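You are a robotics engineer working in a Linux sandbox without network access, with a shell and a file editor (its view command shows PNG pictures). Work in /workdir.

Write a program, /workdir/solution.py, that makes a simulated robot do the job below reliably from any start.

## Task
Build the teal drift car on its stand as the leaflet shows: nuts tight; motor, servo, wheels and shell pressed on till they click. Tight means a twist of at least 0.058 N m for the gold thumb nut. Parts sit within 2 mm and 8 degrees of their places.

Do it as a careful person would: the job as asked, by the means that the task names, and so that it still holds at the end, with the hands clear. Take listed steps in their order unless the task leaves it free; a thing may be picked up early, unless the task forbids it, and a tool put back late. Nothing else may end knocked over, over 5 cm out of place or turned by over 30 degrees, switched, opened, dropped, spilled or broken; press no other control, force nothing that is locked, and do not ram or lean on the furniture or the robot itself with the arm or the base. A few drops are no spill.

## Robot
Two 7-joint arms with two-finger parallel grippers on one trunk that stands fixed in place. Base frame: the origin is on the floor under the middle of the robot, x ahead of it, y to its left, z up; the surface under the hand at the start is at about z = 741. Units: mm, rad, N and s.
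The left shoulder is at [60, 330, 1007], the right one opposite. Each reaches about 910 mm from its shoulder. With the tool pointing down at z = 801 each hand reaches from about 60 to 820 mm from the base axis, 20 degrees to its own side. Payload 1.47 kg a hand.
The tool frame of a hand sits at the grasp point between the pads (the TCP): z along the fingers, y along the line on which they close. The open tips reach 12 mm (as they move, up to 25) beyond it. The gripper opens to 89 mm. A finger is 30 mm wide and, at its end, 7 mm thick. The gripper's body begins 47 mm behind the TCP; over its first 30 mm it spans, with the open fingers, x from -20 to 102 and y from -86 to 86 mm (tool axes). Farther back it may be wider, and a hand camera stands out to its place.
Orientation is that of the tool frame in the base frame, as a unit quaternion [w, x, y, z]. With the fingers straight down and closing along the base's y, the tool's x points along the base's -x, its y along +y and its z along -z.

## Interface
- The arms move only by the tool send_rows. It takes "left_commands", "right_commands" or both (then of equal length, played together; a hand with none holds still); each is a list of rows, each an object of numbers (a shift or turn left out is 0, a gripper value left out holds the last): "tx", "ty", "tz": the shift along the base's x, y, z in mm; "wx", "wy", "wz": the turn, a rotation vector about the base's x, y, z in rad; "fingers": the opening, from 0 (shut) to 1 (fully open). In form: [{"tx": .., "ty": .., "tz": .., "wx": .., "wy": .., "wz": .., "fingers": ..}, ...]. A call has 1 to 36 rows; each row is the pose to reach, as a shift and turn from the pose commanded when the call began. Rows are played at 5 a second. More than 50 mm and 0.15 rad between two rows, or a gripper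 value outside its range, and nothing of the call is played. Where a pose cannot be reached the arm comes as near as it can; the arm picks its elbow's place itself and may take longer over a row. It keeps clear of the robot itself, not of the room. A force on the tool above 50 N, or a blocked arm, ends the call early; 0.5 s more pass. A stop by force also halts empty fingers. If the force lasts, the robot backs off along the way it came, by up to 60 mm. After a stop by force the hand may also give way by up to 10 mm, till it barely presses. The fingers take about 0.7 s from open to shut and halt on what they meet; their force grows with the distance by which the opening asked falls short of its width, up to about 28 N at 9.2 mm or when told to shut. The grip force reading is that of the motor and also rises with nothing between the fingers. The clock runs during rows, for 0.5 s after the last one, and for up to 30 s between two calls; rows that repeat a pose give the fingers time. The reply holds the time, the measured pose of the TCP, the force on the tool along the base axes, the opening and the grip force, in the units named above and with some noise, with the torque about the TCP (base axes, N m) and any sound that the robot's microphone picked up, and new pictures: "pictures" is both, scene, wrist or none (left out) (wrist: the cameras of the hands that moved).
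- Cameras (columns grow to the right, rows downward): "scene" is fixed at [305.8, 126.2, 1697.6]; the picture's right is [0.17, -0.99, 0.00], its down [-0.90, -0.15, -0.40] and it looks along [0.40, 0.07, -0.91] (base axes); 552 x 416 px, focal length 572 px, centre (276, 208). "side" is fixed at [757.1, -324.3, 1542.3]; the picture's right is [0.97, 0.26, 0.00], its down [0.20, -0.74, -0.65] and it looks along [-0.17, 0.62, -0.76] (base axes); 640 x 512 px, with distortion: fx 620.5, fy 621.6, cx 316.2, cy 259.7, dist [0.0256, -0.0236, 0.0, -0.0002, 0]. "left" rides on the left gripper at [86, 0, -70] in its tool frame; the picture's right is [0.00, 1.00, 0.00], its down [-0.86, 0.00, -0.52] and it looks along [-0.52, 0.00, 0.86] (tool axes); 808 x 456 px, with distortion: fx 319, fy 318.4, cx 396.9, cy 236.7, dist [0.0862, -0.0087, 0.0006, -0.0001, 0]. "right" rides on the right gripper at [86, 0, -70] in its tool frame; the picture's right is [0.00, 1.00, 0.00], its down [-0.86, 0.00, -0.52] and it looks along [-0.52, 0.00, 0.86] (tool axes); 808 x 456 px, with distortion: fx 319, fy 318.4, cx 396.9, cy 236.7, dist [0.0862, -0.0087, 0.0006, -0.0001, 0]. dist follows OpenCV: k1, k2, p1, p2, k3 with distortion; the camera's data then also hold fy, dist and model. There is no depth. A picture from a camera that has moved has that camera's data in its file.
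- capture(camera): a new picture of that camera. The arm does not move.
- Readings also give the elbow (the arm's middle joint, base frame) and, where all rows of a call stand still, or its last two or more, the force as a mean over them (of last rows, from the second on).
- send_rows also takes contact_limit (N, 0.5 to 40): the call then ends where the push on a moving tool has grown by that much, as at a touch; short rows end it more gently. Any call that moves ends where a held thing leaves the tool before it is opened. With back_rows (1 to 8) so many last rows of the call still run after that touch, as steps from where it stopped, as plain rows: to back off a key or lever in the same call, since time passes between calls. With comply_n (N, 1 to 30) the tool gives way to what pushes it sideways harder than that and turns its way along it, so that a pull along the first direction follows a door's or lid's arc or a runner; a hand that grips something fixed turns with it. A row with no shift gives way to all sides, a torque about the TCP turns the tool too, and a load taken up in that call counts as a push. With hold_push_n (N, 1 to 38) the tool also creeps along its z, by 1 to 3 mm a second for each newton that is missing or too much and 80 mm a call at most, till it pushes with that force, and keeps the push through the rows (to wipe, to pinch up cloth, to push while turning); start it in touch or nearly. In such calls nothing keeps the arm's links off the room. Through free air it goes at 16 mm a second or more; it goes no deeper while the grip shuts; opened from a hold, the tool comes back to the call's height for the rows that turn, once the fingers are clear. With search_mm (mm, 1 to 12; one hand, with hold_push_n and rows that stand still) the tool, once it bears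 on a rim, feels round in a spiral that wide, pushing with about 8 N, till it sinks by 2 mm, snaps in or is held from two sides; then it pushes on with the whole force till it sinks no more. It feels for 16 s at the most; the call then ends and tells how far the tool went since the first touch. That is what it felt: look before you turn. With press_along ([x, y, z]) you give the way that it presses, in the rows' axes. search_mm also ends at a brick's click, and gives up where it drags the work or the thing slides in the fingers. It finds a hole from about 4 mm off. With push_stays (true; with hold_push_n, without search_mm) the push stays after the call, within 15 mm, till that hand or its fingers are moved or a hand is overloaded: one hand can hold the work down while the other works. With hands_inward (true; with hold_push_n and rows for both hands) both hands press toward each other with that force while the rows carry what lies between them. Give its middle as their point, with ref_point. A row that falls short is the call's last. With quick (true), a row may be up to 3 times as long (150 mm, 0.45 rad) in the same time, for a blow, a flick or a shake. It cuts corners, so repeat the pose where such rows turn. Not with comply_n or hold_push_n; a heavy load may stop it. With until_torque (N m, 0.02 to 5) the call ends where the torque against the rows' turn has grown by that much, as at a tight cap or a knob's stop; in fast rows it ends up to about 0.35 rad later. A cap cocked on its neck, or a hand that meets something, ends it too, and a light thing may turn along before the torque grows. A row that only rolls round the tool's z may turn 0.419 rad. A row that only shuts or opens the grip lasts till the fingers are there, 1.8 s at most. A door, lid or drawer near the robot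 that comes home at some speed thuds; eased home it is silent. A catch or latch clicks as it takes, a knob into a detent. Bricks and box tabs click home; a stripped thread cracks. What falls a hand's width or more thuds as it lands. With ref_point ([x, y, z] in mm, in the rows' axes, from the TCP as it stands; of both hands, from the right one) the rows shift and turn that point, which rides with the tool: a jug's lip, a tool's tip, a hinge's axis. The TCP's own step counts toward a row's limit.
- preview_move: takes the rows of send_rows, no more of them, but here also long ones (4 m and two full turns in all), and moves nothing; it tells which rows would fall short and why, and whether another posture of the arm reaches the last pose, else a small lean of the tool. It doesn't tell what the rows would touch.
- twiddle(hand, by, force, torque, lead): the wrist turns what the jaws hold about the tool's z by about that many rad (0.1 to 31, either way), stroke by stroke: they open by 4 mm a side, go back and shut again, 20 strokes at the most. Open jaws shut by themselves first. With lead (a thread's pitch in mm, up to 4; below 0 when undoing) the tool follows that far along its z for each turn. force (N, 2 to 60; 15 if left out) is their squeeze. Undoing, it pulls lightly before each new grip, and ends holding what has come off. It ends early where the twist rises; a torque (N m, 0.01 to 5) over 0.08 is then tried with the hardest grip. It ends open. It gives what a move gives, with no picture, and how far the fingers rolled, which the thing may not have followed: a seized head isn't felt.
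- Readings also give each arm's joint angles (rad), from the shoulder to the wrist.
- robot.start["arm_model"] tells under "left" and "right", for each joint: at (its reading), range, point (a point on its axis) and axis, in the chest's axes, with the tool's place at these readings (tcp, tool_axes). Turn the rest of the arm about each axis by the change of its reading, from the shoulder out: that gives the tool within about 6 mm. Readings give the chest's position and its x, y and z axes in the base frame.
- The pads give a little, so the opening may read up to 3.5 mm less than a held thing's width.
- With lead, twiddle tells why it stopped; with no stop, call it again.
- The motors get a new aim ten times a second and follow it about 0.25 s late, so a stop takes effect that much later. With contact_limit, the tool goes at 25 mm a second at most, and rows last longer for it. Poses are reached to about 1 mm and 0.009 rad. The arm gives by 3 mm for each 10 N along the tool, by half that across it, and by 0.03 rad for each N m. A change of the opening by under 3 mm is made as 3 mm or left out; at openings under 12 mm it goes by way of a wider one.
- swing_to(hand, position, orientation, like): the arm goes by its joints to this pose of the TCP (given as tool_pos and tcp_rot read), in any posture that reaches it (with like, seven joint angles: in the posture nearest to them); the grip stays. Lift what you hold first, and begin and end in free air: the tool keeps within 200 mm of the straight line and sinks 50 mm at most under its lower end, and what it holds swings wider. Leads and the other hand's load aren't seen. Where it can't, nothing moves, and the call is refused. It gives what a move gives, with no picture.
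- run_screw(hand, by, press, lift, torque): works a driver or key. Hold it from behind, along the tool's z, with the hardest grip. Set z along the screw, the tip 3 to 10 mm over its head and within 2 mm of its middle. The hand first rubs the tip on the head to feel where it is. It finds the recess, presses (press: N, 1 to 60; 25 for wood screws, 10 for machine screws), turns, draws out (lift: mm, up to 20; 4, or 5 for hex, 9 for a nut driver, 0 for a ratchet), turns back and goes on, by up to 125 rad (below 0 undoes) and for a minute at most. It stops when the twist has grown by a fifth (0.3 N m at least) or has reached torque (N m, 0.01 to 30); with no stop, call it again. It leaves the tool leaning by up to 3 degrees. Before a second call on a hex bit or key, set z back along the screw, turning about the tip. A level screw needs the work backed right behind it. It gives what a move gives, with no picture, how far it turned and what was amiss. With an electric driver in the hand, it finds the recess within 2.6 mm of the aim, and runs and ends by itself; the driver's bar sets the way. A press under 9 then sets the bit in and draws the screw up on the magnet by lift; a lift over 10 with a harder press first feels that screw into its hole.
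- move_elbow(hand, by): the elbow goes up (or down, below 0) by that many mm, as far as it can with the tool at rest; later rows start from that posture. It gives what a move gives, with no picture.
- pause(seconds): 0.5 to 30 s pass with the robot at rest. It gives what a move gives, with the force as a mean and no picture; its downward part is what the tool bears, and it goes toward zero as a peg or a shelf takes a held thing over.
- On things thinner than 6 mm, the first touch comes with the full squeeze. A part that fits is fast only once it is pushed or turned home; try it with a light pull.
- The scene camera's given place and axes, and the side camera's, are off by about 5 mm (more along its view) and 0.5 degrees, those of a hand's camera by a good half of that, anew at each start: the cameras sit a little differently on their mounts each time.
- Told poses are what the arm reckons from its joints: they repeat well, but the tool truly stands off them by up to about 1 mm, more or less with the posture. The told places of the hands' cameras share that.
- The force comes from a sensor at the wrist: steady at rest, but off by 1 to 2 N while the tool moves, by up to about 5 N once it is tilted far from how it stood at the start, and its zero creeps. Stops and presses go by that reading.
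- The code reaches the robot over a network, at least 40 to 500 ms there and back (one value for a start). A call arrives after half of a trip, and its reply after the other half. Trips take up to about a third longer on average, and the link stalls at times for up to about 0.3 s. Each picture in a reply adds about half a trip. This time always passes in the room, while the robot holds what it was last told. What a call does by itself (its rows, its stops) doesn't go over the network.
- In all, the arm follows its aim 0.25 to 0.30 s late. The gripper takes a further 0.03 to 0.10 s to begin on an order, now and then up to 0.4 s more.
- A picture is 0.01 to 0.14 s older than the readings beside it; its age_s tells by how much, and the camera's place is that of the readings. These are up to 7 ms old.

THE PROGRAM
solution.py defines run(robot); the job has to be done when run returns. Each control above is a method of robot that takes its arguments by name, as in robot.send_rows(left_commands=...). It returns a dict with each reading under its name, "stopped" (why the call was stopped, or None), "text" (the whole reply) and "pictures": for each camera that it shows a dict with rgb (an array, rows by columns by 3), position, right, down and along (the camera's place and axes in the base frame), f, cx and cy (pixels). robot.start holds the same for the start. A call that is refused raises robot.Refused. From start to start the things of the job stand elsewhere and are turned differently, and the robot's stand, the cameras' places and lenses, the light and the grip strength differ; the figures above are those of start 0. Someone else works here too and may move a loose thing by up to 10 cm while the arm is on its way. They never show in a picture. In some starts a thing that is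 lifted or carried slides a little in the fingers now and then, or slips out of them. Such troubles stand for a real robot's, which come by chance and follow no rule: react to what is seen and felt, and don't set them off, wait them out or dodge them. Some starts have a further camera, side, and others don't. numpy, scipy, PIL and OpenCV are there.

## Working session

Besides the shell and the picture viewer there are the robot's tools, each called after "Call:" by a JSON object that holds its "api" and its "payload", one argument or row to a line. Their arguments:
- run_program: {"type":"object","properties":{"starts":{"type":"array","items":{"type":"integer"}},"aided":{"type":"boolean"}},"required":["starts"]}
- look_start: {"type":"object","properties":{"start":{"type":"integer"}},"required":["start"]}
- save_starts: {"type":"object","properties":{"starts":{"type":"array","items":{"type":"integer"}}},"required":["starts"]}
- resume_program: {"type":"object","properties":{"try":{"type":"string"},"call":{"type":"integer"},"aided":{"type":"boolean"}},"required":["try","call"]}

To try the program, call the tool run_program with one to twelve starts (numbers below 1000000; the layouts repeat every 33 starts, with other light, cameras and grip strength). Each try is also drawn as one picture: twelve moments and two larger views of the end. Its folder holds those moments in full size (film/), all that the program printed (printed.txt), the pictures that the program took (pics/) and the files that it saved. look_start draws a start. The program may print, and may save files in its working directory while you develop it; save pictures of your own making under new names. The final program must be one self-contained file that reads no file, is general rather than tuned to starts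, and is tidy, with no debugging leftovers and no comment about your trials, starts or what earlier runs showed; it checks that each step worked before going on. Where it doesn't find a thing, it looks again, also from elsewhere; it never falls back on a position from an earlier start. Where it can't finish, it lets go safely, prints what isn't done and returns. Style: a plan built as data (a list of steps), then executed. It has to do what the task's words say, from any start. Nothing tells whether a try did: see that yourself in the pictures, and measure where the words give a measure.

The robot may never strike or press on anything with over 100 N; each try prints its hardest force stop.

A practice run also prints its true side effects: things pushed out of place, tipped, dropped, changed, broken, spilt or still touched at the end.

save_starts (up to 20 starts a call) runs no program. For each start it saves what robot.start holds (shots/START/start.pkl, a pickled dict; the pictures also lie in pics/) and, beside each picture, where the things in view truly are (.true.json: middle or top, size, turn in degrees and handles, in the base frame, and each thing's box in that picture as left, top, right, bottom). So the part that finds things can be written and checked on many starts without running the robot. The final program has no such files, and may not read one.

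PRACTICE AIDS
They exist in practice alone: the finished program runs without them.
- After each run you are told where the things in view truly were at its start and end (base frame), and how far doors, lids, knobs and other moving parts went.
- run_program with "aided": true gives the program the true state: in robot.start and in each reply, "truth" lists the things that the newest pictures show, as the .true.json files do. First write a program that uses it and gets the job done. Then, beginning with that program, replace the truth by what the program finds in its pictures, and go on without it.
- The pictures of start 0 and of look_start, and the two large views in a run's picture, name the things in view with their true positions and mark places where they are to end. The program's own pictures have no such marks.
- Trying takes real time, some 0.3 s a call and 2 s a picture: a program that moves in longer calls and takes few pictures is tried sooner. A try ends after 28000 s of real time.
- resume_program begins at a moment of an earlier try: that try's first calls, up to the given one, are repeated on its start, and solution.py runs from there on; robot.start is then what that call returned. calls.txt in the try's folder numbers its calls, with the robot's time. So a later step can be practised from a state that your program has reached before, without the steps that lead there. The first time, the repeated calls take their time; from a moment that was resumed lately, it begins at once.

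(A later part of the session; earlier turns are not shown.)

```bash
cd /workdir && cat src/e_arm.py src/f_plan.py
```

```text
# ---------------------------------------------------------------- boxes and the robot's own shape

class Boxes:
    """Oriented boxes, made from (x, y, z) ranges in a frame."""

    def __init__(self, spans=(), frame=np.eye(4)):
        spans = np.array(spans, float).reshape(-1, 3, 2)
        self.centres, self.halves = apply(frame, spans.mean(2)), np.ptp(spans, axis=2) / 2
        self.axes = np.broadcast_to(frame[:3, :3], (len(spans), 3, 3))

    def __add__(self, other):
        total = Boxes()
        for name in ('centres', 'halves', 'axes'):
            setattr(total, name, np.concatenate([getattr(self, name), getattr(other, name)]))
        return total

    def distance(self, points):
        """From each point to each box."""
        x, y, z = (abs(points @ axis.T - (axis * self.centres).sum(1)) - half
                   for axis, half in zip(self.axes.transpose(2, 0, 1), self.halves.T))
        outside = np.sqrt(np.maximum(x, 0) ** 2 + np.maximum(y, 0) ** 2 + np.maximum(z, 0) ** 2)
        return outside + np.minimum(np.maximum(np.maximum(x, y), z), 0)

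    def clearance(self, spans, frames, most=20):
        """The least gap to boxes with these ranges in each of the frames, by separating axes."""
        own = Boxes(spans)
        centres = own.centres @ frames[:, :3, :3].transpose(0, 2, 1) + frames[:, None, :3, 3]
        frame, mine, other = np.nonzero(self.distance(centres) - np.linalg.norm(own.halves, axis=1)[:, None] < most)
        turn = np.tensordot(frames[:, :3, :3], self.axes, (1, 1))[frame, :, other].transpose(1, 2, 0).copy()
        offset = np.einsum('nck,nc->kn', frames[frame, :3, :3], self.centres[other] - centres[frame, mine])
        a, b, size = own.halves.T[:, mine], self.halves.T[:, other], abs(turn)
        gaps = np.maximum(abs(offset) - a - (size * b).sum(1),
                          abs((offset[:, None] * turn).sum(0)) - b - (size * a[:, None]).sum(0)).max(0)
        near, one, two = gaps < most, [1, 2, 0], [2, 0, 1]
        turn, size, offset, a, b = turn[..., near], size[..., near], offset[:, None, near], a[:, None, near], b[:, near]
        edges = (abs(offset[two] * turn[one] - offset[one] * turn[two]) - a[one] * size[two] - a[two] * size[one]
                 - b[one] * size[:, two] - b[two] * size[:, one] - 1e-3) / np.sqrt(np.maximum(1 - size ** 2, 1e-8))
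        edges[size > 0.9999] = -np.inf
        least = np.full(len(frames), float(most))
        np.minimum.at(least, frame[near], np.maximum(gaps[near], edges.max((0, 1))))
        return least


WIDEST = 88.8
STRAIGHT = 0.62
CAMERA = pose((86.3, 0, -69.7), orthonormal(np.array([Y, (-0.856, 0, -0.517), (-0.517, 0, 0.856)]).T))
GRIPPER_BODY = [(both(26), both(53), (-80, -44)), (both(36), both(53), (-160, -80)), ((-59, 0), both(20), (-125, -75)),
                ((0, 80), both(10), (-130, -82)), ((64, 107), both(19), (-102, -59))]
LINKS = [(1, (0, 0, 0), (0, 75, 0), 45), (1, (0, 70, 20), (0, 70, 110), 45), (1, (0, 70, 110), (0, 0, 190), 50),
         (2, (0, 0, 190), (52, 0, 293), 52), (3, (52, 0, 293), (52, 75, 293), 50), (3, (52, 75, 293), (0, 75, 370), 48),
         (3, (0, 75, 370), (-25, 0, 400), 48), (4, (-25, 0, 400), (-25, 0, 480), 45),
         (4, (-25, 0, 480), (-25, 68, 570), 32), (4, (-25, 62, 570), (-25, 62, 645), 36),
         (5, (-25, 0, 635), (-101, 0, 635), 50), (5, (-101, 0, 610), (-101, 0, 730), 42)]


def tip_depth(width):
    """How far the finger tips reach beyond the TCP at that opening."""
    return np.sqrt(55 ** 2 - (width / 2 - 8.93) ** 2) - 29.74


def pad_spans(narrow, wide):
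    """The room that the pads take as they move between two openings, in the tool's frame."""
    depths = tip_depth(np.linspace(narrow, wide, 5))
    tip, root, inner, outer = depths.max(), depths.min() - 39, narrow / 2, wide / 2
    layers = [(15, outer + 6.5, tip - 2.5), (12.5, outer + 6.5, tip), (8.5, outer + 11.5, tip - 7.5)]
    return [(both(x), (s * inner, s * y), (root, z)) for x, y, z in layers for s in (-1, 1)]


def hand_spans(narrow, wide):
    """The same for the whole hand; all but the pads are given some mm to spare."""
    tip = tip_depth(np.linspace(narrow, wide, 5)).max()
    levers = [(both(x), (s * (narrow / 2 - 1), s * (wide / 2 + y)), (-90, tip - z))
              for x, y, z in ((16, 21, 39), (16, 34, 47), (10, 52, 57)) for s in (-1, 1)]
    return pad_spans(narrow, wide) + levers + GRIPPER_BODY


class Kinematics:
    """An arm's joints as screws, taken back to the posture in which all of them read zero."""

    def __init__(self, model, chest):
        self.limits = np.array(model['range'], float)
        self.set_screws(unit(np.array(model['axis'], float)), np.array(model['point'], float) + chest)
        back = self.links(-np.array([model['at']], float))[0]
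        self.tool = back[6] @ pose(np.array(model['tcp']) + chest, orthonormal(np.array(model['tool_axes']).T))
        self.set_screws((back[:, :3, :3] @ self.axes[..., None])[..., 0],
                        np.array([apply(frame, point) for frame, point in zip(back, self.points)]))
        self.shoulder = self.points[1]
        mirror = np.array([1, np.sign(self.shoulder[1]), 1])
        balls = [(link, *(self.shoulder + mirror * point), 1, radius)
                 for link, start, stop, radius in LINKS for point in np.linspace(start, stop, 4)]
        self.balls = np.array(balls)

    def set_screws(self, axes, points):
        self.axes, self.points, self.screws = axes, points, np.zeros((7, 4, 4))
        self.screws[:, :3, :3] = np.cross(np.eye(3), axes[:, None])
        self.screws[:, :3, 3] = np.cross(points, axes)

    def links(self, joints):
        """How each link has moved from the zero posture, for each row of joint angles."""
        angles = joints[..., None, None]
        moves = np.eye(4) + np.sin(angles) * self.screws + (1 - np.cos(angles)) * (self.screws @ self.screws)
        for k in range(1, 7):
            moves[:, k] = moves[:, k - 1] @ moves[:, k]
        return moves

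    def forward(self, joints):
        """The tool's poses and Jacobians."""
        links = self.links(joints)
        tools = links[:, 6] @ self.tool
        axes = (links[..., :3, :3] @ self.axes[..., None])[..., 0]
        points = (links[..., :3, :3] @ self.points[..., None])[..., 0] + links[..., :3, 3]
        return tools, np.concatenate([np.cross(axes, tools[:, None, :3, 3] - points), axes], 2).transpose(0, 2, 1)

    def seeds(self, goals, swivel):
        """Postures to start the search from: elbow up, the tool down and turned like the goal."""
        side, away = self.axes[0, 2], goals[:, :3, 3] - self.shoulder
        joints = np.tile([0, 0.5, swivel, 1.5, 0, 1.1, 0], (len(goals), 1))
        joints[:, 0] = np.sign(side) * heading(away.T) - 0.7 * swivel
        relative = self.forward(joints)[0][:, :3, :3].transpose(0, 2, 1) @ goals[:, :3, :3]
        roll = np.arctan2(relative[:, 1, 0] - relative[:, 0, 1], relative[:, 0, 0] + relative[:, 1, 1])
        joints[:, 6] = roll * np.sign(self.axes[6] @ self.tool[:3, 2])
        return joints

    def solve(self, goals, joints, rounds=12):
        """Postures for the goals that keep the third joint of the given ones, and which of them get there."""
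        joints, free = np.array(joints, float), [0, 1, 3, 4, 5, 6]
        for _ in range(rounds):
            tools, slopes = self.forward(joints)
            slopes = slopes[:, :, free] / np.repeat([300, 1], 3)[:, None]
            errors = np.c_[(goals[:, :3, 3] - tools[:, :3, 3]) / 300,
                           Rotation.from_matrix(goals[:, :3, :3] @ tools[:, :3, :3].transpose(0, 2, 1)).as_rotvec()]
            across, size = slopes.transpose(0, 2, 1), (errors ** 2).sum(1)
            step = np.linalg.solve(across @ slopes + (1e-4 + 0.1 * size[:, None, None]) * np.eye(6),
                                   across @ errors[..., None])[..., 0]
            joints[:, free] += step / np.maximum(1, abs(step).max(1, keepdims=True) / 0.5)
            joints = np.clip(joints, self.limits[:, 0] + 0.1, self.limits[:, 1] - 0.1)
            joints[:, 3] = np.maximum(joints[:, 3], STRAIGHT)
        return joints, size < 1e-6

    def gaps(self, joints, boxes):
        """The gap to the boxes all along the arm's links, for each posture."""
        centres = self.links(joints)[:, self.balls[:, 0].astype(int), :3] @ self.balls[:, 1:5, None]
        return boxes.distance(centres[..., 0]).min(2) - self.balls[:, 5]


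# ---------------------------------------------------------------- moving an arm

class Arm:
    """One arm: where it was sent (`aim`), where it is (`tool`), what it holds (`load`), feels and hears.

    The told place of its camera is truer than that of its tool; `bias` carries the one over to the other.
    """

    def __init__(self, robot, hand):
        self.robot, self.hand = robot, hand
        self.model = Kinematics(robot.start['arm_model'][hand], np.round(robot.start['chest position']))
        self.mount, self.calibrated = np.eye(4), False
        self.zero, self.bias, self.load, self.sounds = np.zeros(3), np.zeros(3), None, []
        self.take_readings(robot.start)
        self.aim, self.opening = self.tool, WIDEST

    def take_readings(self, reply):
        def read(name):
            return np.array(reply[f'{self.hand}_{name}'], float)

        self.tool = pose(read('tool_pos') + self.bias, Rotation.from_quat(np.roll(read('tcp_rot'), -1)).as_matrix())
        self.joints, self.width = read('joint angles'), float(read('gripper_width'))
        self.raw_force, self.stopped = read('wrist_force'), reply.get('stopped')
        self.sounds += re.findall('[a-z]+', str(reply.get('heard') or ''))

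    def call(self, control, may_stop=False, **arguments):
        try:
            self.take_readings(getattr(self.robot, control)(**arguments))
        except self.robot.Refused as refusal:
            raise NoWay(f'a move was refused ({refusal})') from None
        if self.load and ('left the tool' in (self.stopped or '') or self.width < self.load.grip.width - 7):
            self.aim, self.load.held, self.load = self.tool, None, None
            raise Mishap('the part slipped out of the fingers')
        if self.stopped and not may_stop:
            self.aim = self.tool
            raise Trouble(self.stopped.split(';')[0])

    @property
    def force(self):
        return self.raw_force - self.zero

    @property
    def clicked(self):
        """Whether a part was heard to click, and not to pop out again."""
        return next((sound != 'pop' for sound in reversed(self.sounds) if sound in ('snap', 'click', 'pop')), False)

    def tare(self):
        self.zero = self.raw_force

    def follow(self, path, openings=(), **limits):
        """Sends the tool through these poses, one a row. Returns whether it got to the end within the limits."""
        rows = [dict(zip(('tx', 'ty', 'tz', 'wx', 'wy', 'wz'), np.r_[
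            target[:3, 3] - self.aim[:3, 3], rotvec(target[:3, :3] @ self.aim[:3, :3].T)].tolist())) for target in path]
        for row, opening in zip(rows, openings):
            self.opening = float(np.clip(opening, 0, WIDEST))
            row['fingers'] = self.opening / WIDEST
        self.call('send_rows', bool(limits), **{f'{self.hand}_commands': rows}, **limits)
        if self.stopped:
            passed = [at for ends in zip([self.aim] + path, path) for at in [ends[0]] + self.line(*ends, 1, 0.01)]
            path = [min(passed, key=lambda at: np.linalg.norm(step_between(at, self.tool)))]
        self.aim = path[-1]
        return not self.stopped

    @staticmethod
    def line(start, stop, speed, turn_step=0.12):
        """The poses of a straight move at that many mm a second."""
        shift, turn = stop[:3, 3] - start[:3, 3], rotvec(stop[:3, :3] @ start[:3, :3].T)
        count = int(np.ceil(max(np.linalg.norm(shift) * 5 / speed, np.linalg.norm(turn) / turn_step, 1)))
        return [pose(start[:3, 3] + shift * k / count, rot(turn * k / count) @ start[:3, :3])
                for k in range(1, count + 1)]

    def move(self, *goals, speed=100, **limits):
        path = [self.aim]
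        for goal in goals:
            path += self.line(path[-1], goal, speed)
        path = path[1:] + path[-1:]
        return all(self.follow(path[k:k + 36], **limits) for k in range(0, len(path), 36))

    def grip(self, opening):
        self.follow([self.aim] * 2, [opening] * 2)

    def swing(self, goal, joints):
        quaternion = np.roll(Rotation.from_matrix(goal[:3, :3]).as_quat(), 1)
        self.call('swing_to', hand=self.hand, position=(goal[:3, 3] - self.bias).tolist(),
                  orientation=quaternion.tolist(), like=joints.tolist())
        self.aim = goal

    def twiddle(self, by, torque, lead):
        """Turns what is between the fingers, and lets go. Returns whether the twist rose to that torque."""
        self.call('twiddle', True, hand=self.hand, by=float(by), torque=torque, lead=lead)
        self.aim, self.opening = self.tool, self.width
        return 'rose to the torque' in (self.stopped or '')

    def lean(self, push, square):
        """Changes the aim so that the tool pushes with that force, and keeps it turned like `square`."""
        change, along = push + self.force, self.tool[:3, 2]
        slopes = self.model.forward(self.joints[None])[1][0]
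        give = slopes @ slopes[:3].T @ change / 1e6
        shift = give[:3] + 0.15 * change + 0.1 * along * (along @ change)
        turn = rot(give[3:] + 0.7 * rotvec(square[:3, :3] @ self.tool[:3, :3].T))
        self.move(pose(self.aim[:3, 3] + shift, turn @ self.aim[:3, :3]), speed=15)

    def look(self):
        """A picture from the hand's camera, with the fingers as screens."""
        view = View(self.robot.capture(camera=self.hand)['pictures'][self.hand], self.mount)
        view.tool = view.told @ inv(CAMERA)
        change = view.tool[:3, 3] - self.tool[:3, 3]
        self.tool, self.aim, self.bias = view.tool, shifted(self.aim, change), self.bias + change
        fingers = [block(*span, 'black') for span in hand_spans(self.width, self.width + 5)[:10]]
        view.screens = [(Shape(fingers, spacing=50), view.tool)]
        return view


# ---------------------------------------------------------------- the workplace

FINGERS_DOWN = np.diag([1.0, -1, -1])
TABLE_LEVEL, NEAR_EDGE = 742, 300
HOVER = 45
PAD_SETBACK = 1.2
MOST_FALL = 14
SHOVE = 35
PINCH = 2  # how far the finger tips aim into the mat to pinch up something thin


@dataclass(eq=False)
class Thing:
    """Something that was seen, and what it rests in. While a hand has it by a grip, `held` is its pose in the
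    tool's frame; once it is on the car, `seat` tells where."""
    kind: Kind
    frame: np.ndarray
    views: list = field(default_factory=list)
    support: 'Thing' = None
    grip: Grip = None
    held: np.ndarray = None
    seat: 'Seat' = None

    @property
    def middle(self):
        return apply(self.frame, self.kind.middle)

    @property
    def hollow_up(self):
        """Whether it is a shell on its roof, which shows no paint from above."""
< truncated lines 291-545 >
...oat = 0
    out: np.ndarray = field(default_factory=lambda: Z)
    grips: int = 1
    pitches: tuple = tuple(range(-50, 51, 10))
    offsets: tuple = (0, -3, 3, -6, 6, -9, 9)
    push: float = 5

    def way(self, car):
        """The shifts by which the part comes off, the last one to where it hovers."""
        clear = self.out * (self.entry + 2.5)
        lift = Z * (22 if self.out[2] else 34)
        return np.array([clear / 2, clear, clear + lift / 2, clear + lift]) @ car[:3, :3].T


def seat_stances(arm, room, thing, seat, grasp_poses, costs, width, window=0.5, least=0.3):
    frames = room.car @ shifted(seat.frame, seat.out * seat.short) @ thing.kind.turns()
    return stances(arm, room, thing, frames, grasp_poses, costs, hand_spans(width, width + 5), seat.way(room.car),
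                   window=window, least=least)


def press_stances(arm, room, thing, point):
    """The ways to bring the shut fingers to a point of a seated thing, best first: their tips from above, or their
    edge from the side."""
    out, up = thing.frame[:3, 2], thing.frame[2, :3]
    if out[2] > 0.5:
        choices = np.array(list(itertools.product((0, -8, 8, -16, 16), range(0, 360, 15), (0, -3, 3, -6, 6))))
        poses = [pose(point, rot(X * tilt * DEG) @ rot(Z * yaw * DEG) @ FINGERS_DOWN)
                 @ pose((offset, 0, 0.5 - tip_depth(0)))
                 for tilt, yaw, offset in choices]
        costs, lifts = abs(choices) @ (1 / 12, 0, 1 / 12), (0, 6, 19)
    else:
        poses = [pose(turn=Z * tilt * DEG) @ pose(point + 15 * Z + (tip_depth(0) - 10) * up,
                                                  orthonormal(np.array([side, np.cross(side, up), -up]).T))
                 for side in (Z, -Z) for tilt in range(-30, 31, 10)]
        costs, lifts = np.zeros(len(poses)), (0, 18, 36)
    return stances(arm, room, thing, thing.frame[None], np.array(poses), costs, hand_spans(0, 0),
                   6 * out + np.outer(lifts, Z))


def screw_stances(arm, room, nut, seat):
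    """The ways to turn a nut on its seat, best first, each with how far the hand may roll to either side."""
    grip, rolls, found = replace(NUT.grips[0], depths=(4.5,)), np.arange(-15, 16) / 10, []
    opening, obstacles = grip.width + 8, room.obstacles(nut)
    for stance in seat_stances(arm, room, nut, seat, *grasps(NUT, grip, (0,), (0,)), grip.width, 2):
        tools = np.array([stance.path[0] @ pose(turn=Z * roll) for roll in rolls])
        wrist = stance.joints[6] + rolls * np.sign(arm.model.axes[6] @ arm.model.tool[:3, 2])
        blocked = ((obstacles.clearance(hand_spans(grip.width, opening), tools) < 0.5) | (abs(rolls) > 1.45)
                   | (abs(wrist) > arm.model.limits[6, 1] - 0.15))
        found.append((replace(stance, opening=opening),
                      rolls[blocked & (rolls < 0)].max() + 0.1, rolls[blocked & (rolls > 0)].min() - 0.1))
    return sorted(found, key=lambda way: 0.2 * way[0].cost - np.log(max(way[2] - way[1], 0.01)))


def take_stances(arm, room, thing, grip, grasp_poses, costs, window=0.5):
    """The ways to take a thing where it lies by one of these grasps, best first."""
    leans = np.array(grip.leans) * DEG
    pivot = pose(Z * (tip_depth(grip.width) - np.mean(grip.depths)))
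    rolls = np.array([pivot @ pose(turn=X * lean) @ inv(pivot) for lean in leans])
    grasp_poses, costs = (grasp_poses[:, None] @ rolls).reshape(-1, 4, 4), (costs[:, None] + 8 * abs(leans)).ravel()
    across, found = thing.frame[:3, grip.axis] * (thing.kind is SHELL), []
    asides = [aside - across * (across @ aside) for aside in room.ways_out(thing)]
    for (spare, penalty), aside in itertools.product(((12, 0), (6, 0.7)), asides):
        opening = min(grip.width + spare, WIDEST)
        options = stances(arm, room, thing, thing.frame @ thing.kind.turns(), grasp_poses,
                          costs + penalty + 0.3 * aside.any(), hand_spans(grip.width, opening),
                          aside=aside, window=window)
        found += [replace(stance, thing=thing, grip=grip, opening=opening) for stance in options
                  if not aside.any() or thing.boxes().clearance(pad_spans(opening, opening), stance.path[2:]).min() > 0]
    return sorted(found, key=lambda stance: stance.cost)


def direct_takes(arm, room, things, seat):
    """The ways to take one of these things so that it can go straight on the seat, best first."""
    found = []
    for grip in seat.kind.grips[:seat.grips]:
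        options = seat_stances(arm, room, things[0], seat, *grasps(seat.kind, grip, seat.pitches, seat.offsets),
                               grip.width, 2.5)
        for thing in things if options else ():
            found += take_stances(arm, room, thing, grip, *cheapest_grasps(options))
    return sorted(found, key=lambda stance: stance.cost)


def free_spots(room, thing, shoulder):
    """Places in front of the stand with much room round them and within easy reach of that shoulder, best first."""
    spots = np.array([(x, y, 0) for x in range(430, 700, 15) for y in range(-260, 190, 15)], float)
    spots += [0, room.car[1, 3], room.level + 25]
    size = np.linalg.norm(np.ptp(thing.kind.shape.corners, axis=0)[:2]) / 2
    gaps = room.standing(thing).distance(spots).min(1) - size
    margins = np.array([room.mat_margin(spot) for spot in spots])
    costs = (np.maximum(70 - gaps, 0) / 15 + 0.7 * (margins < 0) + 3 * (abs(margins) < 0.6 * size + 6)
             + np.linalg.norm((spots - thing.middle)[:, :2], axis=1) / 400
             + np.maximum(np.linalg.norm((spots - shoulder)[:, :2], axis=1) - 660, 0) / 10)
    for place in room.blocked:
        costs += 5 * (np.linalg.norm((spots - place)[:, :2], axis=1) < size + 30)
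    chosen = []
    for k in np.argsort(costs):
        if gaps[k] > 10 and all(np.linalg.norm(spots[k] - spot) > 60 for spot, _ in chosen):
            chosen.append((spots[k], costs[k]))
    return [(np.array([*spot[:2], room.surface(spot)]), cost) for spot, cost in chosen[:6]]


def laid(kind, rest, place, yaw):
    """The pose of a thing that lies in that way with its middle over the place."""
    turn = rot(Z * yaw) @ rest[:3, :3]
    height = rest[2, 3] - (kind.shape.corners @ turn[2]).min()
    return pose(place - (turn @ kind.middle) * [1, 1, 0] + Z * height, turn)


def laid_flat(room, thing):
    """The pose next to a thing's in which it lies flat on the table."""
    rest, frames = thing.rest(), thing.frame @ thing.kind.turns()
    turn = frames[np.argmax(frames[:, 2, :3] @ rest[2, :3]), :3, :3] @ rest[:3, :3].T
    return laid(thing.kind, rest, np.array([*thing.middle[:2], room.surface(thing.middle)]), heading(turn[:, 0]))


def tipping_angle(kind, rest, axis):
    """How far a thing that lies in that way may lean about one of its axes and still settle back."""
    frame = laid(kind, rest, 0 * Z, 0)
    corners = apply(frame, kind.shape.corners)
    foot = corners[corners[:, 2] < 0.3] @ np.cross(Z, frame[:3, axis])
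    return np.arctan2(abs(foot).max(), apply(frame, kind.middle)[2])


def lay_stances(arm, room, thing, rest, grip, grasp_poses, costs, shoulder):
    """The best ways to lay a thing down in that way, with room round it and handy for that shoulder.

    Where the hand would meet the table first, it lets go with the thing leaning or a little short. A shell on its
    roof is laid with its tail away from the wall, to be taken by that.
    """
    kind, spans, spots = thing.kind, hand_spans(grip.width, grip.width + 8), free_spots(room, thing, shoulder)
    table, releases, found = Boxes([(both(500), both(500), (-99, 0))]), [], []
    for lean in (0, -0.4, 0.4, -0.75, 0.75):
        leaning = rest @ pose(turn=np.eye(3)[grip.axis] * lean * tipping_angle(kind, rest, grip.axis))
        falls = 2 * np.ceil(np.maximum(1 - table.clearance(spans, laid(kind, leaning, 0 * Z, 0) @ grasp_poses), 0) / 2)
        releases += [(2.5 * bool(lean or fall) + 1.5 * abs(lean) + 0.25 * fall, leaning, fall, falls == fall)
                     for fall in np.unique(falls[falls <= MOST_FALL])]
    for penalty, leaning, fall, chosen in sorted(releases, key=lambda release: release[0]) if spots else ():
        if found and found[0].cost < penalty + costs[chosen].min() + 1:
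            continue
        frames = np.array([laid(kind, leaning, place + fall * Z, yaw * DEG)
                           for place, _ in spots for yaw in range(0, 360, 30)])
        extra = np.repeat([cost for _, cost in spots], 12) + [0.25 * kind.apart(thing.frame, at)[1] for at in frames]
        extra += 1.5 * (1 + frames[:, 1, 0]) * (kind is SHELL and rest is OVER)
        options = stances(arm, room, thing, frames, grasp_poses[chosen], costs[chosen, None] + extra + penalty,
                          spans, window=0)
        found = sorted(found + [replace(stance, settles=penalty > 0) for stance in options[:1]],
                       key=lambda stance: stance.cost)
    return found


def relocation(arms, room, thing, rest, thorough):
    """The best stances to take a thing where it lies and to lay it in that way where the first arm has it handy."""
    least, best = np.inf, None
    pitches, offsets = range(-180, 180, 5 if thorough else 10), range(-14, 15, 2) if thorough else range(-10, 11, 5)
    for arm, grip in itertools.product(arms, thing.kind.grips):
        penalty = 1.5 * (arm is not arms[0]) + 0.1 * abs(grip.face[:, 0].mean())
        if penalty + 1.5 < least and abs(rest[2, grip.axis]) < 0.5:
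            poses, costs = grasps(thing.kind, grip, pitches, offsets, (0, -15, 15))
            lean = 0 if rest is thing.rest() else 0.75 * tipping_angle(thing.kind, rest, grip.axis)
            tilts = np.maximum(np.arccos(np.clip(-poses[:, :3, 2] @ rest[2, :3], -1, 1)) - lean, 0)
            upward = ((tilts < (80 if lean else 70 if thorough else 60) * DEG)
                      & (Boxes(thing.kind.spans).clearance(GRIPPER_BODY, poses) > 0))
            takes = take_stances(arm, room, thing, grip, poses[upward], costs[upward] + penalty, 4 if lean else 0.8)
            lays = lay_stances(arm, room, thing, rest, grip, *cheapest_grasps(takes), arms[0].model.shoulder)
            if lays and lays[0].cost < least:
                least, best = lays[0].cost, (next(t for t in takes if np.allclose(t.grasp, lays[0].grasp)), lays[0])
    return best


def shove_stances(arm, room, thing, frame, poses, costs, travel):
    """The best stance in which a shove ends that went that far along the frame's y, if there is one."""
    way = np.array([up * Z - share * travel * frame[:3, 1]
                    for share, up in ((0.3, 0), (0.6, 0), (1, 0), (1, 20), (1, HOVER))])
    options = stances(arm, room, thing, frame[None], poses, costs + 1.5 * (arm.hand == 'right'), hand_spans(0, 0), way,
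                      window=0, least=1)
    return [replace(stance, thing=thing) for stance in options[:1]]


def shoves(arms, room, thing):
    """The ways to shove a thing to where it has more room, with the back of the shut fingers, best first."""
    corners, obstacles, found = apply(thing.frame, thing.kind.shape.corners), room.obstacles(thing), []
    standing = room.standing(thing)
    for yaw in range(0, 360, 20):
        frame = pose(thing.middle, Z * yaw * DEG)
        along, local = frame[:3, 1], apply(inv(frame), corners)
        passed = np.array([shifted(thing.frame, 2 * Z + along * by) for by in np.linspace(0, SHOVE, 6)])
        gaps = obstacles.clearance(thing.kind.spans, passed)
        if gaps.min() < min(gaps[0], 1) - 1.5 or not room.holds(thing.middle + 2 * SHOVE * along):
            continue
        xs, ys, zs = zip(local.min(0), local.max(0))
        poses, costs = grasps(thing.kind, flat_grip(1, [ys[0] + SHOVE - 6.5] * 2, zs, xs),
                              range(-60, 61, 15), range(-15, 16, 5))
        edge = pose(Y * (ys[0] + SHOVE))
        poses = np.vstack([edge @ pose(turn=X * lean * DEG) @ inv(edge) @ poses @ pose(turn=Z * roll)
                           for lean in (0, -15, 15, -30, 30) for roll in (0, np.pi)])
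        behind = thing.boxes().clearance(pad_spans(0, 0), pose(-along * (SHOVE + 7)) @ frame @ poses, 2) > 1
        poses, costs = poses[behind], np.tile(costs, 10)[behind]
        costs += 0.1 * (SHOVE - standing.clearance(thing.kind.spans, passed[-1:], SHOVE)) + along[0]
        found += [stance for arm in arms for stance in shove_stances(arm, room, thing, frame, poses, costs, SHOVE + 7)]
    return sorted(found, key=lambda stance: stance.cost)


def topples(arms, room, thing):
    """The ways to tip a tall thing from its side over on to its top, by a shove at its upper edge, best first."""
    edge = apply(thing.frame, Y * np.sign(thing.frame[2, 1]) * thing.kind.grips[0].span[1])
    frame = pose(edge, Z * (heading(thing.frame[:3, 2]) - np.pi / 2))
    poses = np.array([pose((0, SHOVE, -13), rot(Y * pitch * DEG) @ rot(X * lean * DEG) @ rot(Z * roll) @ FINGERS_DOWN)
                      @ pose(-Z * tip_depth(0))
                      for pitch in (0, -20, 20) for lean in (0, -20, 20) for roll in (0, np.pi)])
    found = [stance for arm in arms
             for stance in shove_stances(arm, room, thing, frame, poses, np.zeros(len(poses)), SHOVE + 25)]
    return sorted(found, key=lambda stance: stance.cost)


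def frees(arms, room, shove):
    """Whether a thing could be taken after that shove."""
    thing, before = shove.thing, shove.thing.frame
    thing.frame = shifted(before, SHOVE * shove.frame[:3, 1])
    thing.frame = laid_flat(room, thing)
    way = relocation(arms, room, thing, thing.rest(), False)
    thing.frame = before
    return bool(way)


def viewpoints(arm, room, place, size):
    """Poses and postures from which the hand's camera sees a place aslant and from all round, and what they cost."""
    leans = [rot(Y * pitch * DEG) @ rot(X * roll * DEG) for pitch in (-40, -20, 0, 20, 40) for roll in (-25, 0, 25)]
    tools = np.array([pose(place, rot(Z * yaw * DEG) @ lean @ FINGERS_DOWN) @ pose((x, 0, -size / 2 - z))
                      for yaw in range(0, 360, 30) for lean in leans for x, z in ((0, 35), (25, 35), (0, 75))])
    obstacles = room.obstacles()
    tools = tools[(obstacles.clearance(hand_spans(WIDEST, WIDEST), tools) > 12)
                  & (unit((tools @ CAMERA)[:, :3, 3] - place)[:, 2] > 0.45)]
    rays = (tools @ CAMERA)[:, :3, 3] - place
    costs, postures = arm_costs(arm, room, tools, tools)
    costs += (3 * sight_costs(obstacles, tools, np.tile(place, (len(tools), 1))) + np.linalg.norm(rays, axis=1) / 50
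              + 6 * abs(unit(rays)[:, 2] - 0.7) + 2 * (1 + tools[:, 2, 2]))
    chosen, total = [], 0
    for _ in range(4):
        total += costs.min(initial=np.inf)
        if np.isfinite(total):
            chosen.append(costs.argmin())
            costs = costs + 12 * np.maximum(unit(rays) @ unit(rays[chosen[-1]]) - 0.4, 0)
    return total, [(tools[k], postures[k]) for k in sorted(chosen, key=lambda k: postures[k, 6])]
```

```bash
cd /workdir && sed -n 268,385p src/h_steps.py
```

```text
        """Takes a thing where it lies. Returns False where a close look calls for another stance."""
        arm, thing, grip, room = stance.arm, stance.thing, stance.grip, self.room
        note_take(self, stance)  # DEV
        arm.grip(stance.opening)
        self.travel(arm, stance.path[-1], stance.joints)
        thing.frame = stance.frame
        self.confirm(thing, arm.look())
        note('  hover', step_between(stance.frame, thing.frame))  # DEV
        keep(thing.views[-1], 'hover', kind=thing.kind.name, at=thing.frame)  # DEV
        path = thing.frame @ inv(stance.frame) @ stance.path
        clear = hand_costs(room.obstacles(thing), hand_spans(grip.width, stance.opening), path[None], 0)
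        if gap(thing.frame, stance.frame)[1] > 0.2 or not np.isfinite(clear[0]):
            return False
        arm.tare()
        if not arm.move(path[2], path[1], contact_limit=5):
            raise Trouble('the hand met something')
        spread = freedoms(thing.frame, (1, 1, 0.1, 0.1, 0.1, 2))
        view = arm.look()
        before = thing.frame  # DEV
        thing.frame, _ = fit_edges([view], thing.kind.shape, thing.frame, spread, room.screens(thing), (3, 2, 1.5))
        note('  near', step_between(before, thing.frame), _)  # DEV
        keep(view, 'near', kind=thing.kind.name, at=thing.frame)  # DEV
        if not self.shows(thing, view):
            raise Trouble(f'the {thing.kind.name} is not where it was')
        path = thing.frame @ inv(stance.frame) @ stance.path
        arm.tare()
        arm.move(shifted(path[0], -Z * bool(room.pinch(thing))), speed=20, contact_limit=4)
        reached = gap(arm.tool, path[0])[0] < 2
        note('  down', step_between(path[0], arm.tool), arm.force, arm.stopped and 'stop')  # DEV
        if reached:
            arm.grip(grip.width - 10)
        if not reached or not -4.7 - grip.width / 35 < arm.width - grip.width < 3:
            note('  width', arm.width)  # DEV
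            room.missed.append(path[0])
            arm.grip(stance.opening)
            arm.move(*path[1:])
            raise Mishap(f'the fingers missed the {thing.kind.name}')
        thing.held, thing.grip = squared(inv(arm.tool) @ thing.frame, grip), grip
        thing.support, thing.views, arm.load, room.missed = None, [], thing, []
        arm.move(*path[1:], speed=60)
        return True

    def let_go(self, arm, spare):
        thing, arm.load = arm.load, None
        arm.grip(max(arm.width, thing.grip.width) + spare)
        thing.held = None

    def lay(self, stance):
        """Lays the load down, by touch."""
        arm, thing = stance.arm, stance.arm.load
        self.travel(arm, stance.path[-1], stance.joints)
        _, held = self.refit_load(arm)
        goal = stance.frame @ inv(held)
        arm.tare()
        if arm.move(shifted(goal, 8 * Z), contact_limit=5):
            arm.tare()
            arm.move(shifted(goal, -2 * Z), speed=12, contact_limit=2.5)
        note('  laid', step_between(goal, arm.tool), arm.force, arm.stopped and 'stop')  # DEV
        path = goal @ inv(stance.path[0]) @ stance.path[1:]
        if arm.tool[2, 3] > goal[2, 3] + 4 + thing.kind.size / 60:
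            self.room.blocked.append(stance.frame[:3, 3])
            arm.move(*path)
            raise Trouble('something lies where the part was to be laid')
        thing.frame = shifted(stance.frame, (arm.tool - goal)[:3, 3] * [1, 1, 0])
        self.let_go(arm, 8)
        arm.move(*path, speed=60)
        if stance.settles:
            self.fallen.add(thing.kind)
            self.park(self.right)
            self.take_stock()

    def put_down(self, arm):
        """Lays the load on the table, whichever way up the grasp allows."""
        thing = arm.load
        lays = [stance for rest in thing.kind.rests if not rest[2, 3] and abs(rest[2, thing.grip.axis]) < 0.5
                for stance in lay_stances(arm, self.room, thing, rest, thing.grip, inv(thing.held)[None], np.zeros(1),
                                          self.left.model.shoulder)]
        if not lays:
            raise Trouble(f'there is no place to lay the {thing.kind.name}')
        self.lay(min(lays, key=lambda stance: stance.cost))

    def relocate(self, take, lay):
        self.make_ready(take.arm)
        if self.take(take):
            self.lay(lay)
        self.park(self.right)

    def shove(self, stance):
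        """Pushes a thing aside, gently, with the shut fingers."""
        arm, path = stance.arm, stance.path
        note(' shove', arm.hand, fmt(path[3]), path[0][:3, 3], stance.cost)  # DEV
        self.make_ready(arm)
        arm.grip(0)
        self.travel(arm, path[-1], stance.joints)
        arm.look()
        arm.tare()
        arm.move(path[4], path[3], speed=15, contact_limit=2)
        short = max(arm.tool[2, 3] - path[3][2, 3], 0)
        if short < 3:
            arm.move(shifted(path[0], short * Z), speed=20, contact_limit=4)
        note('  shoved', arm.tool[:3, 3], arm.force, arm.stopped and 'stop')  # DEV
        arm.move(*path[3:])

    def fetch(self, seat):
        """Gets a part for the seat into the left hand. One that lies awkwardly is first laid somewhere better."""
        room, moved = self.room, False
        for _ in range(6):
            things = room.loose(seat.kind)
            if not things:
                raise Trouble(f'no {seat.kind.name} is in sight')
            if seat.kind is SHELL and abs(things[0].frame[2, 1]) > 0.6:
                for stance in topples(self.arms, room, things[0])[:1]:
                    self.shove(stance)
                    raise Mishap('the shell lay on its side')
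            if len(room.missed) > 2:
                break
            takes = direct_takes(self.left, room, things, seat)
            moves = None
```

```bash
cd /workdir && sed -n 30,292p src/f_plan.py
```

```text
    @property
    def hollow_up(self):
        """Whether it is a shell on its roof, which shows no paint from above."""
        return self.kind is SHELL and self.frame[2, 2] < -0.7

    def rest(self):
        """The way in which it lies on the table."""
        ups = (self.frame @ self.kind.turns())[:, 2, :3]
        return max(self.kind.rests, key=lambda rest: (ups @ rest[2, :3]).max() - rest[2, 3])

    def better_rests(self):
        """The ways to lie that are nearer to the kind's first and best one."""
        best = self.kind.rests[0][2, :3]
        return [rest for rest in self.kind.rests if (rest - self.rest())[2, :3] @ best > 0.5]

    def boxes(self):
        return Boxes(self.kind.spans, self.frame)


class Room:
    """The stand with what is round it and the things on the table; also the tool's poses in which the fingers
    `missed`, and the places that were `blocked` when something was to be laid there."""
    MAT = ((-165, 185), both(340))
    STAND_HEIGHT = 55

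    def __init__(self, car):
        self.car, self.level = car, car[2, 3] - self.STAND_HEIGHT
        self.things, self.missed, self.blocked = [], [], []

    def furniture(self, pinch=0):
        """The table, the wall, the leaflets that lean back behind the mat, and the next workplace."""
        corner = pose((*self.car[:2, 3], self.level))
        flat = [(both(900), both(1500), (-100, -pinch)), (both(900), (355, 500), (0, 1200)),
                ((-180, 205), (-1500, -412), (0, 50)), ((85, 160), (-480, -412), (0, 175))]
        leaning = [((0, 150), span, (0, 350)) for span in (both(190), (-900, -470))]
        return Boxes(flat, corner) + Boxes(leaning, corner @ pose((205, 0, -2), Y * 38 * DEG))

    def standing(self, without=None):
        """The car and the other things."""
        others = [thing.boxes() for thing in self.things if thing is not without and thing.held is None]
        return sum(others, Boxes(CHASSIS.spans, self.car))

    def obstacles(self, without=None):
        return self.furniture(self.pinch(without) if without else 0) + self.standing(without)

    def pinch(self, thing):
        return (PINCH + self.level - self.surface(thing.middle)) * (thing.middle[2] < self.level + 2.2)

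    def screens(self, *without):
        """What may stand between a camera and the thing looked at."""
        return [(CHASSIS.shape, self.car)] + [(thing.kind.shape, thing.frame) for thing in self.things
                                              if thing not in without and thing.held is None]

    def count(self, kind):
        return sum(thing.kind is kind for thing in self.things)

    def loose(self, kind):
        return [thing for thing in self.things if thing.kind is kind and not thing.seat and thing.held is None]

    def holds(self, place):
        """Whether a place is on this workplace's part of the table."""
        x, y = (place - self.car[:3, 3])[:2]
        return -395 < y < 355 and NEAR_EDGE < place[0] and x < 215

    def ways_out(self, thing):
        """How a thing may swerve as it is lifted: not at all, or away from the car where it lies close to that."""
        x, y, z = thing.middle - self.car[:3, 3]
        away = np.array([x - np.clip(x, -45, 45), y, 0])
        room_left = np.linalg.norm(away) - thing.kind.size / 2
        return [0 * away] + [slope * unit(away) for slope, near in ((1.5, 55), (5, 20)) if room_left < near and z < 0]

    def mat_margin(self, place):
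        """How far inside the mat's edge a place is."""
        return min(min(at - low, high - at) for at, (low, high) in zip(place - self.car[:3, 3], self.MAT))

    def surface(self, place):
        return self.level - 2 * (self.mat_margin(place) < 0)


# ---------------------------------------------------------------- grasps and ways

@dataclass
class Stance:
    """An arm at a thing: the thing's pose, the tool's pose in the thing's frame, the tool's path from there
    to where it hovers, and the posture at that hover."""
    arm: Arm
    frame: np.ndarray
    grasp: np.ndarray
    path: np.ndarray
    joints: np.ndarray
    cost: float
    thing: Thing = None
    grip: Grip = None
    opening: float = WIDEST
    settles: bool = False


def grasps(kind, grip, pitches, offsets, slides=(0,)):
    """Tool poses on a grip, in the part's frame, and what each costs for the part of the faces that it misses.

    The tool is pitched about the grip's axis and offset along its own x, at places slid along the faces' length.
    """
    across, length = np.eye(3)[grip.axis], np.ptp(grip.face, axis=0)
    offset, depth = (np.ravel(values) for values in np.meshgrid(offsets, grip.depths))
    poses, costs = [], []
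    for side, pitch, slide in itertools.product((1, -1) if kind.spins == 1 else (1,), pitches, slides):
        along = rot(across * pitch * DEG) @ -Z
        axes = np.array([np.cross(side * across, along), side * across, along]).T
        middle = grip.face.mean(0) + slide * np.eye(3)[length.argmax()]
        face = (grip.face - middle) @ axes
        sideways, deep = 15 - abs(face[:, 0] - offset[:, None]), depth[:, None] - PAD_SETBACK - face[:, 2]
        share = np.mean(np.clip(np.minimum(sideways, deep) + 0.5, 0, 1) * np.clip((sideways + deep - 1) / 2, 0, 1), 1)
        for k in np.flatnonzero(((share > 0.3) | (share * grip.area > 45)) & (abs(slide) < length.max() / 2)):
            poses.append(pose(middle + axes @ [offset[k], 0, depth[k] - tip_depth(grip.width)], axes))
            costs.append(3 * (1 - share[k]) + 0.05 * (abs(offset[k]) + abs(slide)))
    return np.array(poses), np.array(costs)


def hand_costs(obstacles, spans, passed, least):
    """What it costs to bring the hand through each row of poses: infinite where it has less room than `least`."""
    gaps = np.full(len(passed), 4.0)
    for k in range(passed.shape[1]):
        index = np.flatnonzero(gaps > least)
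        gaps[index] = np.minimum(gaps[index], obstacles.clearance(spans, passed[index, k], 4))
    return np.where(gaps > least, 1.6 * ((4 - gaps) / 3.5) ** 3, np.inf)


def sight_costs(obstacles, tools, targets):
    """What it costs that something stands between the hand's camera and what it is to look at."""
    eyes = (tools @ CAMERA)[:, :3, 3]
    points = targets[:, None] + np.linspace(0.2, 0.8, 9)[:, None] * (eyes - targets)[:, None]
    return 1.5 * np.clip(1 - obstacles.distance(points).min((1, 2)) / 12, 0, 1)


def arm_costs(arm, room, tools, hovers):
    """What it costs the arm to be at each tool pose and its hover, and its posture at the hover."""
    costs, postures, furniture = np.full(len(tools), np.inf), np.zeros((len(tools), 7)), room.furniture()
    in_reach = np.ones(len(tools), bool)
    for swivel in (0, -0.4, 0.4, -0.8, 0.8, -1.2):
        index = np.flatnonzero(in_reach & (costs > abs(swivel) + 0.2))
        if not len(index):
            break
        down, there = arm.model.solve(tools[index], arm.model.seeds(tools[index], swivel))
        up, above = arm.model.solve(hovers[index], down, 6)
        gap = np.minimum(arm.model.gaps(down, furniture), arm.model.gaps(up, furniture)).min(1)
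        bend = np.minimum(down[:, 3], up[:, 3])
        cost = (abs(swivel) + np.clip(1 - (gap - 14) / 10, 0, 1) + 4 * np.maximum(abs(down[:, 6]) - 2.7, 0)
                + 3 * np.maximum(0.85 - bend, 0))
        better = there & above & (gap > 14) & (cost < costs[index])
        costs[index[better]], postures[index[better]], in_reach[index] = cost[better], up[better], bend > STRAIGHT
    return costs, postures


def stances(arm, room, thing, frames, grasp_poses, costs, spans, way=None, aside=(0, 0, 0), window=0.5, least=0.3):
    """The stances for a thing at one of these poses and in one of these grasps, down to `window` behind the best.

    `way` holds the shifts by which the thing leaves a seat. Without it the thing is on the table, and leaves
    upward, then back along the tool and `aside`.
    """
    if not len(grasp_poses):
        return []
    tools = (frames[None] @ grasp_poses[:, None]).reshape(-1, 4, 4)
    tilt = np.arccos(np.clip(-tools[:, 2, 2], -1, 1))
    totals = np.broadcast_to(costs.reshape(len(grasp_poses), -1), (len(grasp_poses), len(frames))).ravel()
    totals = totals + np.where(tilt < 95 * DEG, 1.2 * tilt + 1.5 * tilt ** 2, np.inf)
    for off in (inv(missed) @ tools for missed in room.missed if way is None):
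        totals += 2 * (np.linalg.norm(off[:, :3, 3], axis=1) < 20) * (off[:, [0, 1, 2], [0, 1, 2]].min(1) > 0.93)
    order, obstacles, found = np.argsort(totals)[:np.isfinite(totals).sum()], room.obstacles(thing), []
    for index in np.split(order, range(300, len(order), 300)):
        if not len(index) or totals[index[0]] > min([stance.cost for stance in found], default=np.inf) + window:
            break
        passed, carried = (np.repeat(at[:, None], 4 if way is None else len(way) + 1, 1)
                           for at in (tools[index], frames[index % len(frames)]))
        back = unit(Z * 0.3 + aside - tools[index, None, :3, 2])
        for poses in (passed, carried):
            poses[:, 1:, :3, 3] += Z * 12 + back * [[0], [16], [HOVER - 12]] if way is None else way
        totals[index] += hand_costs(obstacles, spans, passed, least + 0.5 * (way is None))
        if way is None:
            totals[index] += hand_costs(obstacles, thing.kind.spans, carried[:, 2:], 0.5)
        index, passed = index[np.isfinite(totals[index])], passed[np.isfinite(totals[index])]
        extra, postures = arm_costs(arm, room, passed[:, 0], passed[:, -1])
        if way is None:
            extra += sight_costs(obstacles, passed[:, 1], frames[index % len(frames), :3] @ [*thing.kind.middle, 1])
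        found += [Stance(arm, frames[k % len(frames)], grasp_poses[k // len(frames)], path, joints, totals[k] + more)
                  for k, path, joints, more in zip(index, passed, postures, extra) if np.isfinite(more)]
    return sorted(found, key=lambda stance: stance.cost)


def cheapest_grasps(found):
    """The different grasps among these stances, each with its least cost."""
    best = {}
    for stance in found:
        best.setdefault(stance.grasp.tobytes(), stance)
    return np.array([s.grasp for s in best.values()]).reshape(-1, 4, 4), np.array([s.cost for s in best.values()])


def route(arm, room, goal, joints):
    """Poses and postures to swing through so that the arm, the hand and its load keep clear."""
    obstacles, furniture = room.obstacles(), room.furniture()
    spans = hand_spans(min(arm.width, arm.opening), max(arm.width, arm.opening))

    def gaps(tools):
        gap = obstacles.clearance(spans, tools)
        return np.minimum(gap, obstacles.clearance(arm.load.kind.spans, tools @ arm.load.held)) if arm.load else gap

    def raised(frame, posture):
        inward = unit((arm.model.shoulder - frame[:3, 3]) * [1, 1, 0])
        frames = [shifted(frame, up * Z + back * inward) for up, back in ((25, 0), (55, 0), (40, 15), (120, 30))]
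        high = pose((480, 0.55 * arm.model.shoulder[1], room.level + 250), frame[:3, :3])
        frames = np.array(frames + [high, pose(high[:3, 3], FINGERS_DOWN)])
        postures, there = arm.model.solve(frames, np.vstack([[posture] * 5, arm.model.seeds(frames[5:], 0)]), 25)
        return list(zip(frames[there], postures[there]))

    def risk(start, stop):
        """Zero where the swing has all the room wanted, which is less near the two ends of the way."""
        postures = np.linspace(start, stop, 30)
        tools = arm.model.forward(postures)[0]
        if not (arm.model.gaps(postures, furniture) > link_gaps).all():
            return np.inf
        wanted = (end_gaps - 2 + 0.3 * np.linalg.norm(tools[:, None, :3, 3] - ends[:, :3, 3], axis=2)).min(1)
        room_left = gaps(tools)
        if (room_left < min(end_gaps.min() - 2, 1.5)).any():
            return np.inf
        return max((np.minimum(wanted, 16) - room_left).max(), 0)

    nodes = [(arm.tool, arm.joints), (goal, joints)]
    ends, end_postures = (np.array(column) for column in zip(*nodes))
    end_gaps, link_gaps = gaps(ends), np.minimum(arm.model.gaps(end_postures, furniture).min(0) - 4, 10)
    nodes += raised(*nodes[0]) + raised(*nodes[1])
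    queue, done = [(0, [0], True)], set()
    while queue:
        length, path, checked = heapq.heappop(queue)
        here = path[-1]
        if here in done or np.isinf(length):
            continue
        if not checked:
            heapq.heappush(queue, (length + risk(nodes[path[-2]][1], nodes[here][1]), path, True))
            continue
        if here == 1:
            return [nodes[k] for k in path[1:]]
        done.add(here)
        for k in set(range(len(nodes))) - done:
            rise = abs(nodes[k][0][2, 3] - nodes[here][0][2, 3])
            cost = 0.4 + abs(nodes[k][1] - nodes[here][1]).max() + rise / 100
            heapq.heappush(queue, (length + cost, path + [k], False))
    raise NoWay('no clear way for the arm')


@dataclass(eq=False)
class Seat:
    """Where a part goes, in the car's frame. The part first meets it `entry` mm out, and has found its way in
    once it is less than `caught` mm out; the fingers bring it to `short` mm out. Then the grasps to consider,
    and the force to feel the way in with."""
    kind: Kind
    frame: np.ndarray
    entry: float
    caught: float
    short: float = 0
    out: np.ndarray = field(default_factory=lambda: Z)
    grips: int = 1
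    pitches: tuple = tuple(range(-50, 51, 10))
    offsets: tuple = (0, -3, 3, -6, 6, -9, 9)
    push: float = 5
```

```bash
cd /workdir && cat runs/042_start217/printed.txt | head -40; sed -n 1,200p runs/042_start217/calls.txt | cut -c1-170 | sed -n 20,135p; cat runs/*/notes.txt | grep -E '^\s*[0-9.]*\s+car ' | awk '{print $NF}' | sort -n | awk '{a[NR]=$1} END{print NR, a[1],a[2],a[3],a[4],a[5],a[int(NR*0.01)],a[int(NR*0.05)],a[int(NR/2)]}'
```

```text
press the servo in: the servo cannot be taken where it lies
press the servo in: the servo cannot be taken where it lies
press the servo in: the servo cannot be taken where it lies
press the servo in: the servo cannot be taken where it lies
press the servo in: the servo does not sit right
press the servo in: the servo does not sit right
press the servo in: the servo does not sit right
press the servo in: the servo does not sit right
not done: press the servo in
not done: set the speed controller in
not done: set the battery in
not done: set the bumper on its pins
not done: set the top deck on its studs
not done: tighten the front nut
not done: tighten the rear nut
not done: press the front right wheel on
not done: press the rear right wheel on
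not done: press the front left wheel on
not done: press the rear left wheel on
not done: press the shell on
20 41.9 s capture
21 43.8 s send_rows
22 45.4 s send_rows
23 47.7 s send_rows
24 48.9 s swing_to
25 50.3 s swing_to
26 51.7 s swing_to
27 53.1 s swing_to
28 54.5 s swing_to
29 56.0 s swing_to
30 56.3 s capture
31 58.4 s send_rows
32 58.7 s capture
33 60.3 s send_rows
34 62.5 s send_rows
35 64.0 s send_rows
36 65.4 s send_rows
37 66.8 s send_rows
38 68.9 s send_rows
39 69.2 s capture
40 71.3 s send_rows
41 72.5 s swing_to
42 72.8 s capture
43 74.2 s send_rows
44 76.3 s send_rows
45 78.0 s send_rows
46 79.4 s send_rows
47 80.8 s send_rows
48 82.2 s send_rows
49 84.7 s send_rows
50 85.9 s send_rows
51 87.7 s send_rows
52 119.0 s send_rows
53 120.4 s swing_to
54 122.3 s swing_to
55 122.6 s capture
56 127.0 s send_rows
57 129.5 s send_rows
58 132.3 s send_rows
59 134.6 s send_rows
60 136.4 s send_rows
61 139.5 s swing_to
62 139.8 s capture
63 142.4 s swing_to
64 142.8 s capture
65 145.5 s swing_to
66 145.8 s capture
67 148.3 s swing_to
68 148.6 s capture
69 151.5 s swing_to
70 151.8 s capture
71 157.3 s swing_to
72 157.6 s capture
73 166.5 s swing_to
74 167.6 s swing_to
75 167.9 s capture
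76 172.7 s swing_to
77 174.0 s swing_to
78 175.1 s swing_to
79 175.4 s capture
80 177.9 s swing_to
81 178.9 s swing_to
82 179.3 s capture
83 181.0 s swing_to
84 183.0 s swing_to
85 183.3 s capture
86 215.3 s send_rows
87 217.1 s swing_to
88 221.5 s swing_to
89 221.8 s capture
90 225.6 s send_rows
91 227.5 s send_rows
92 229.7 s send_rows
93 231.3 s send_rows
94 235.2 s swing_to
95 235.5 s capture
96 237.5 s swing_to
97 237.8 s capture
98 239.8 s swing_to
99 240.1 s capture
100 242.0 s swing_to
101 242.3 s capture
102 244.4 s swing_to
103 244.7 s capture
104 249.5 s swing_to
105 249.8 s capture
106 257.7 s swing_to
107 258.9 s swing_to
108 259.2 s capture
109 264.0 s swing_to
110 265.4 s swing_to
111 266.5 s swing_to
112 266.8 s capture
113 268.3 s swing_to
114 269.7 s swing_to
115 271.6 s swing_to
116 273.5 s swing_to
117 273.8 s capture
118 276.9 s swing_to
119 278.4 s swing_to
120 278.7 s capture
121 284.0 s swing_to
122 286.3 s swing_to
123 286.6 s capture
124 288.9 s swing_to
125 289.2 s capture
126 292.8 s swing_to
127 293.1 s capture
128 294.6 s swing_to
129 299.4 s swing_to
130 299.7 s capture
131 302.6 s swing_to
132 302.9 s capture
133 305.8 s swing_to
134 306.1 s capture
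135 321.3 s swing_to
0        
```

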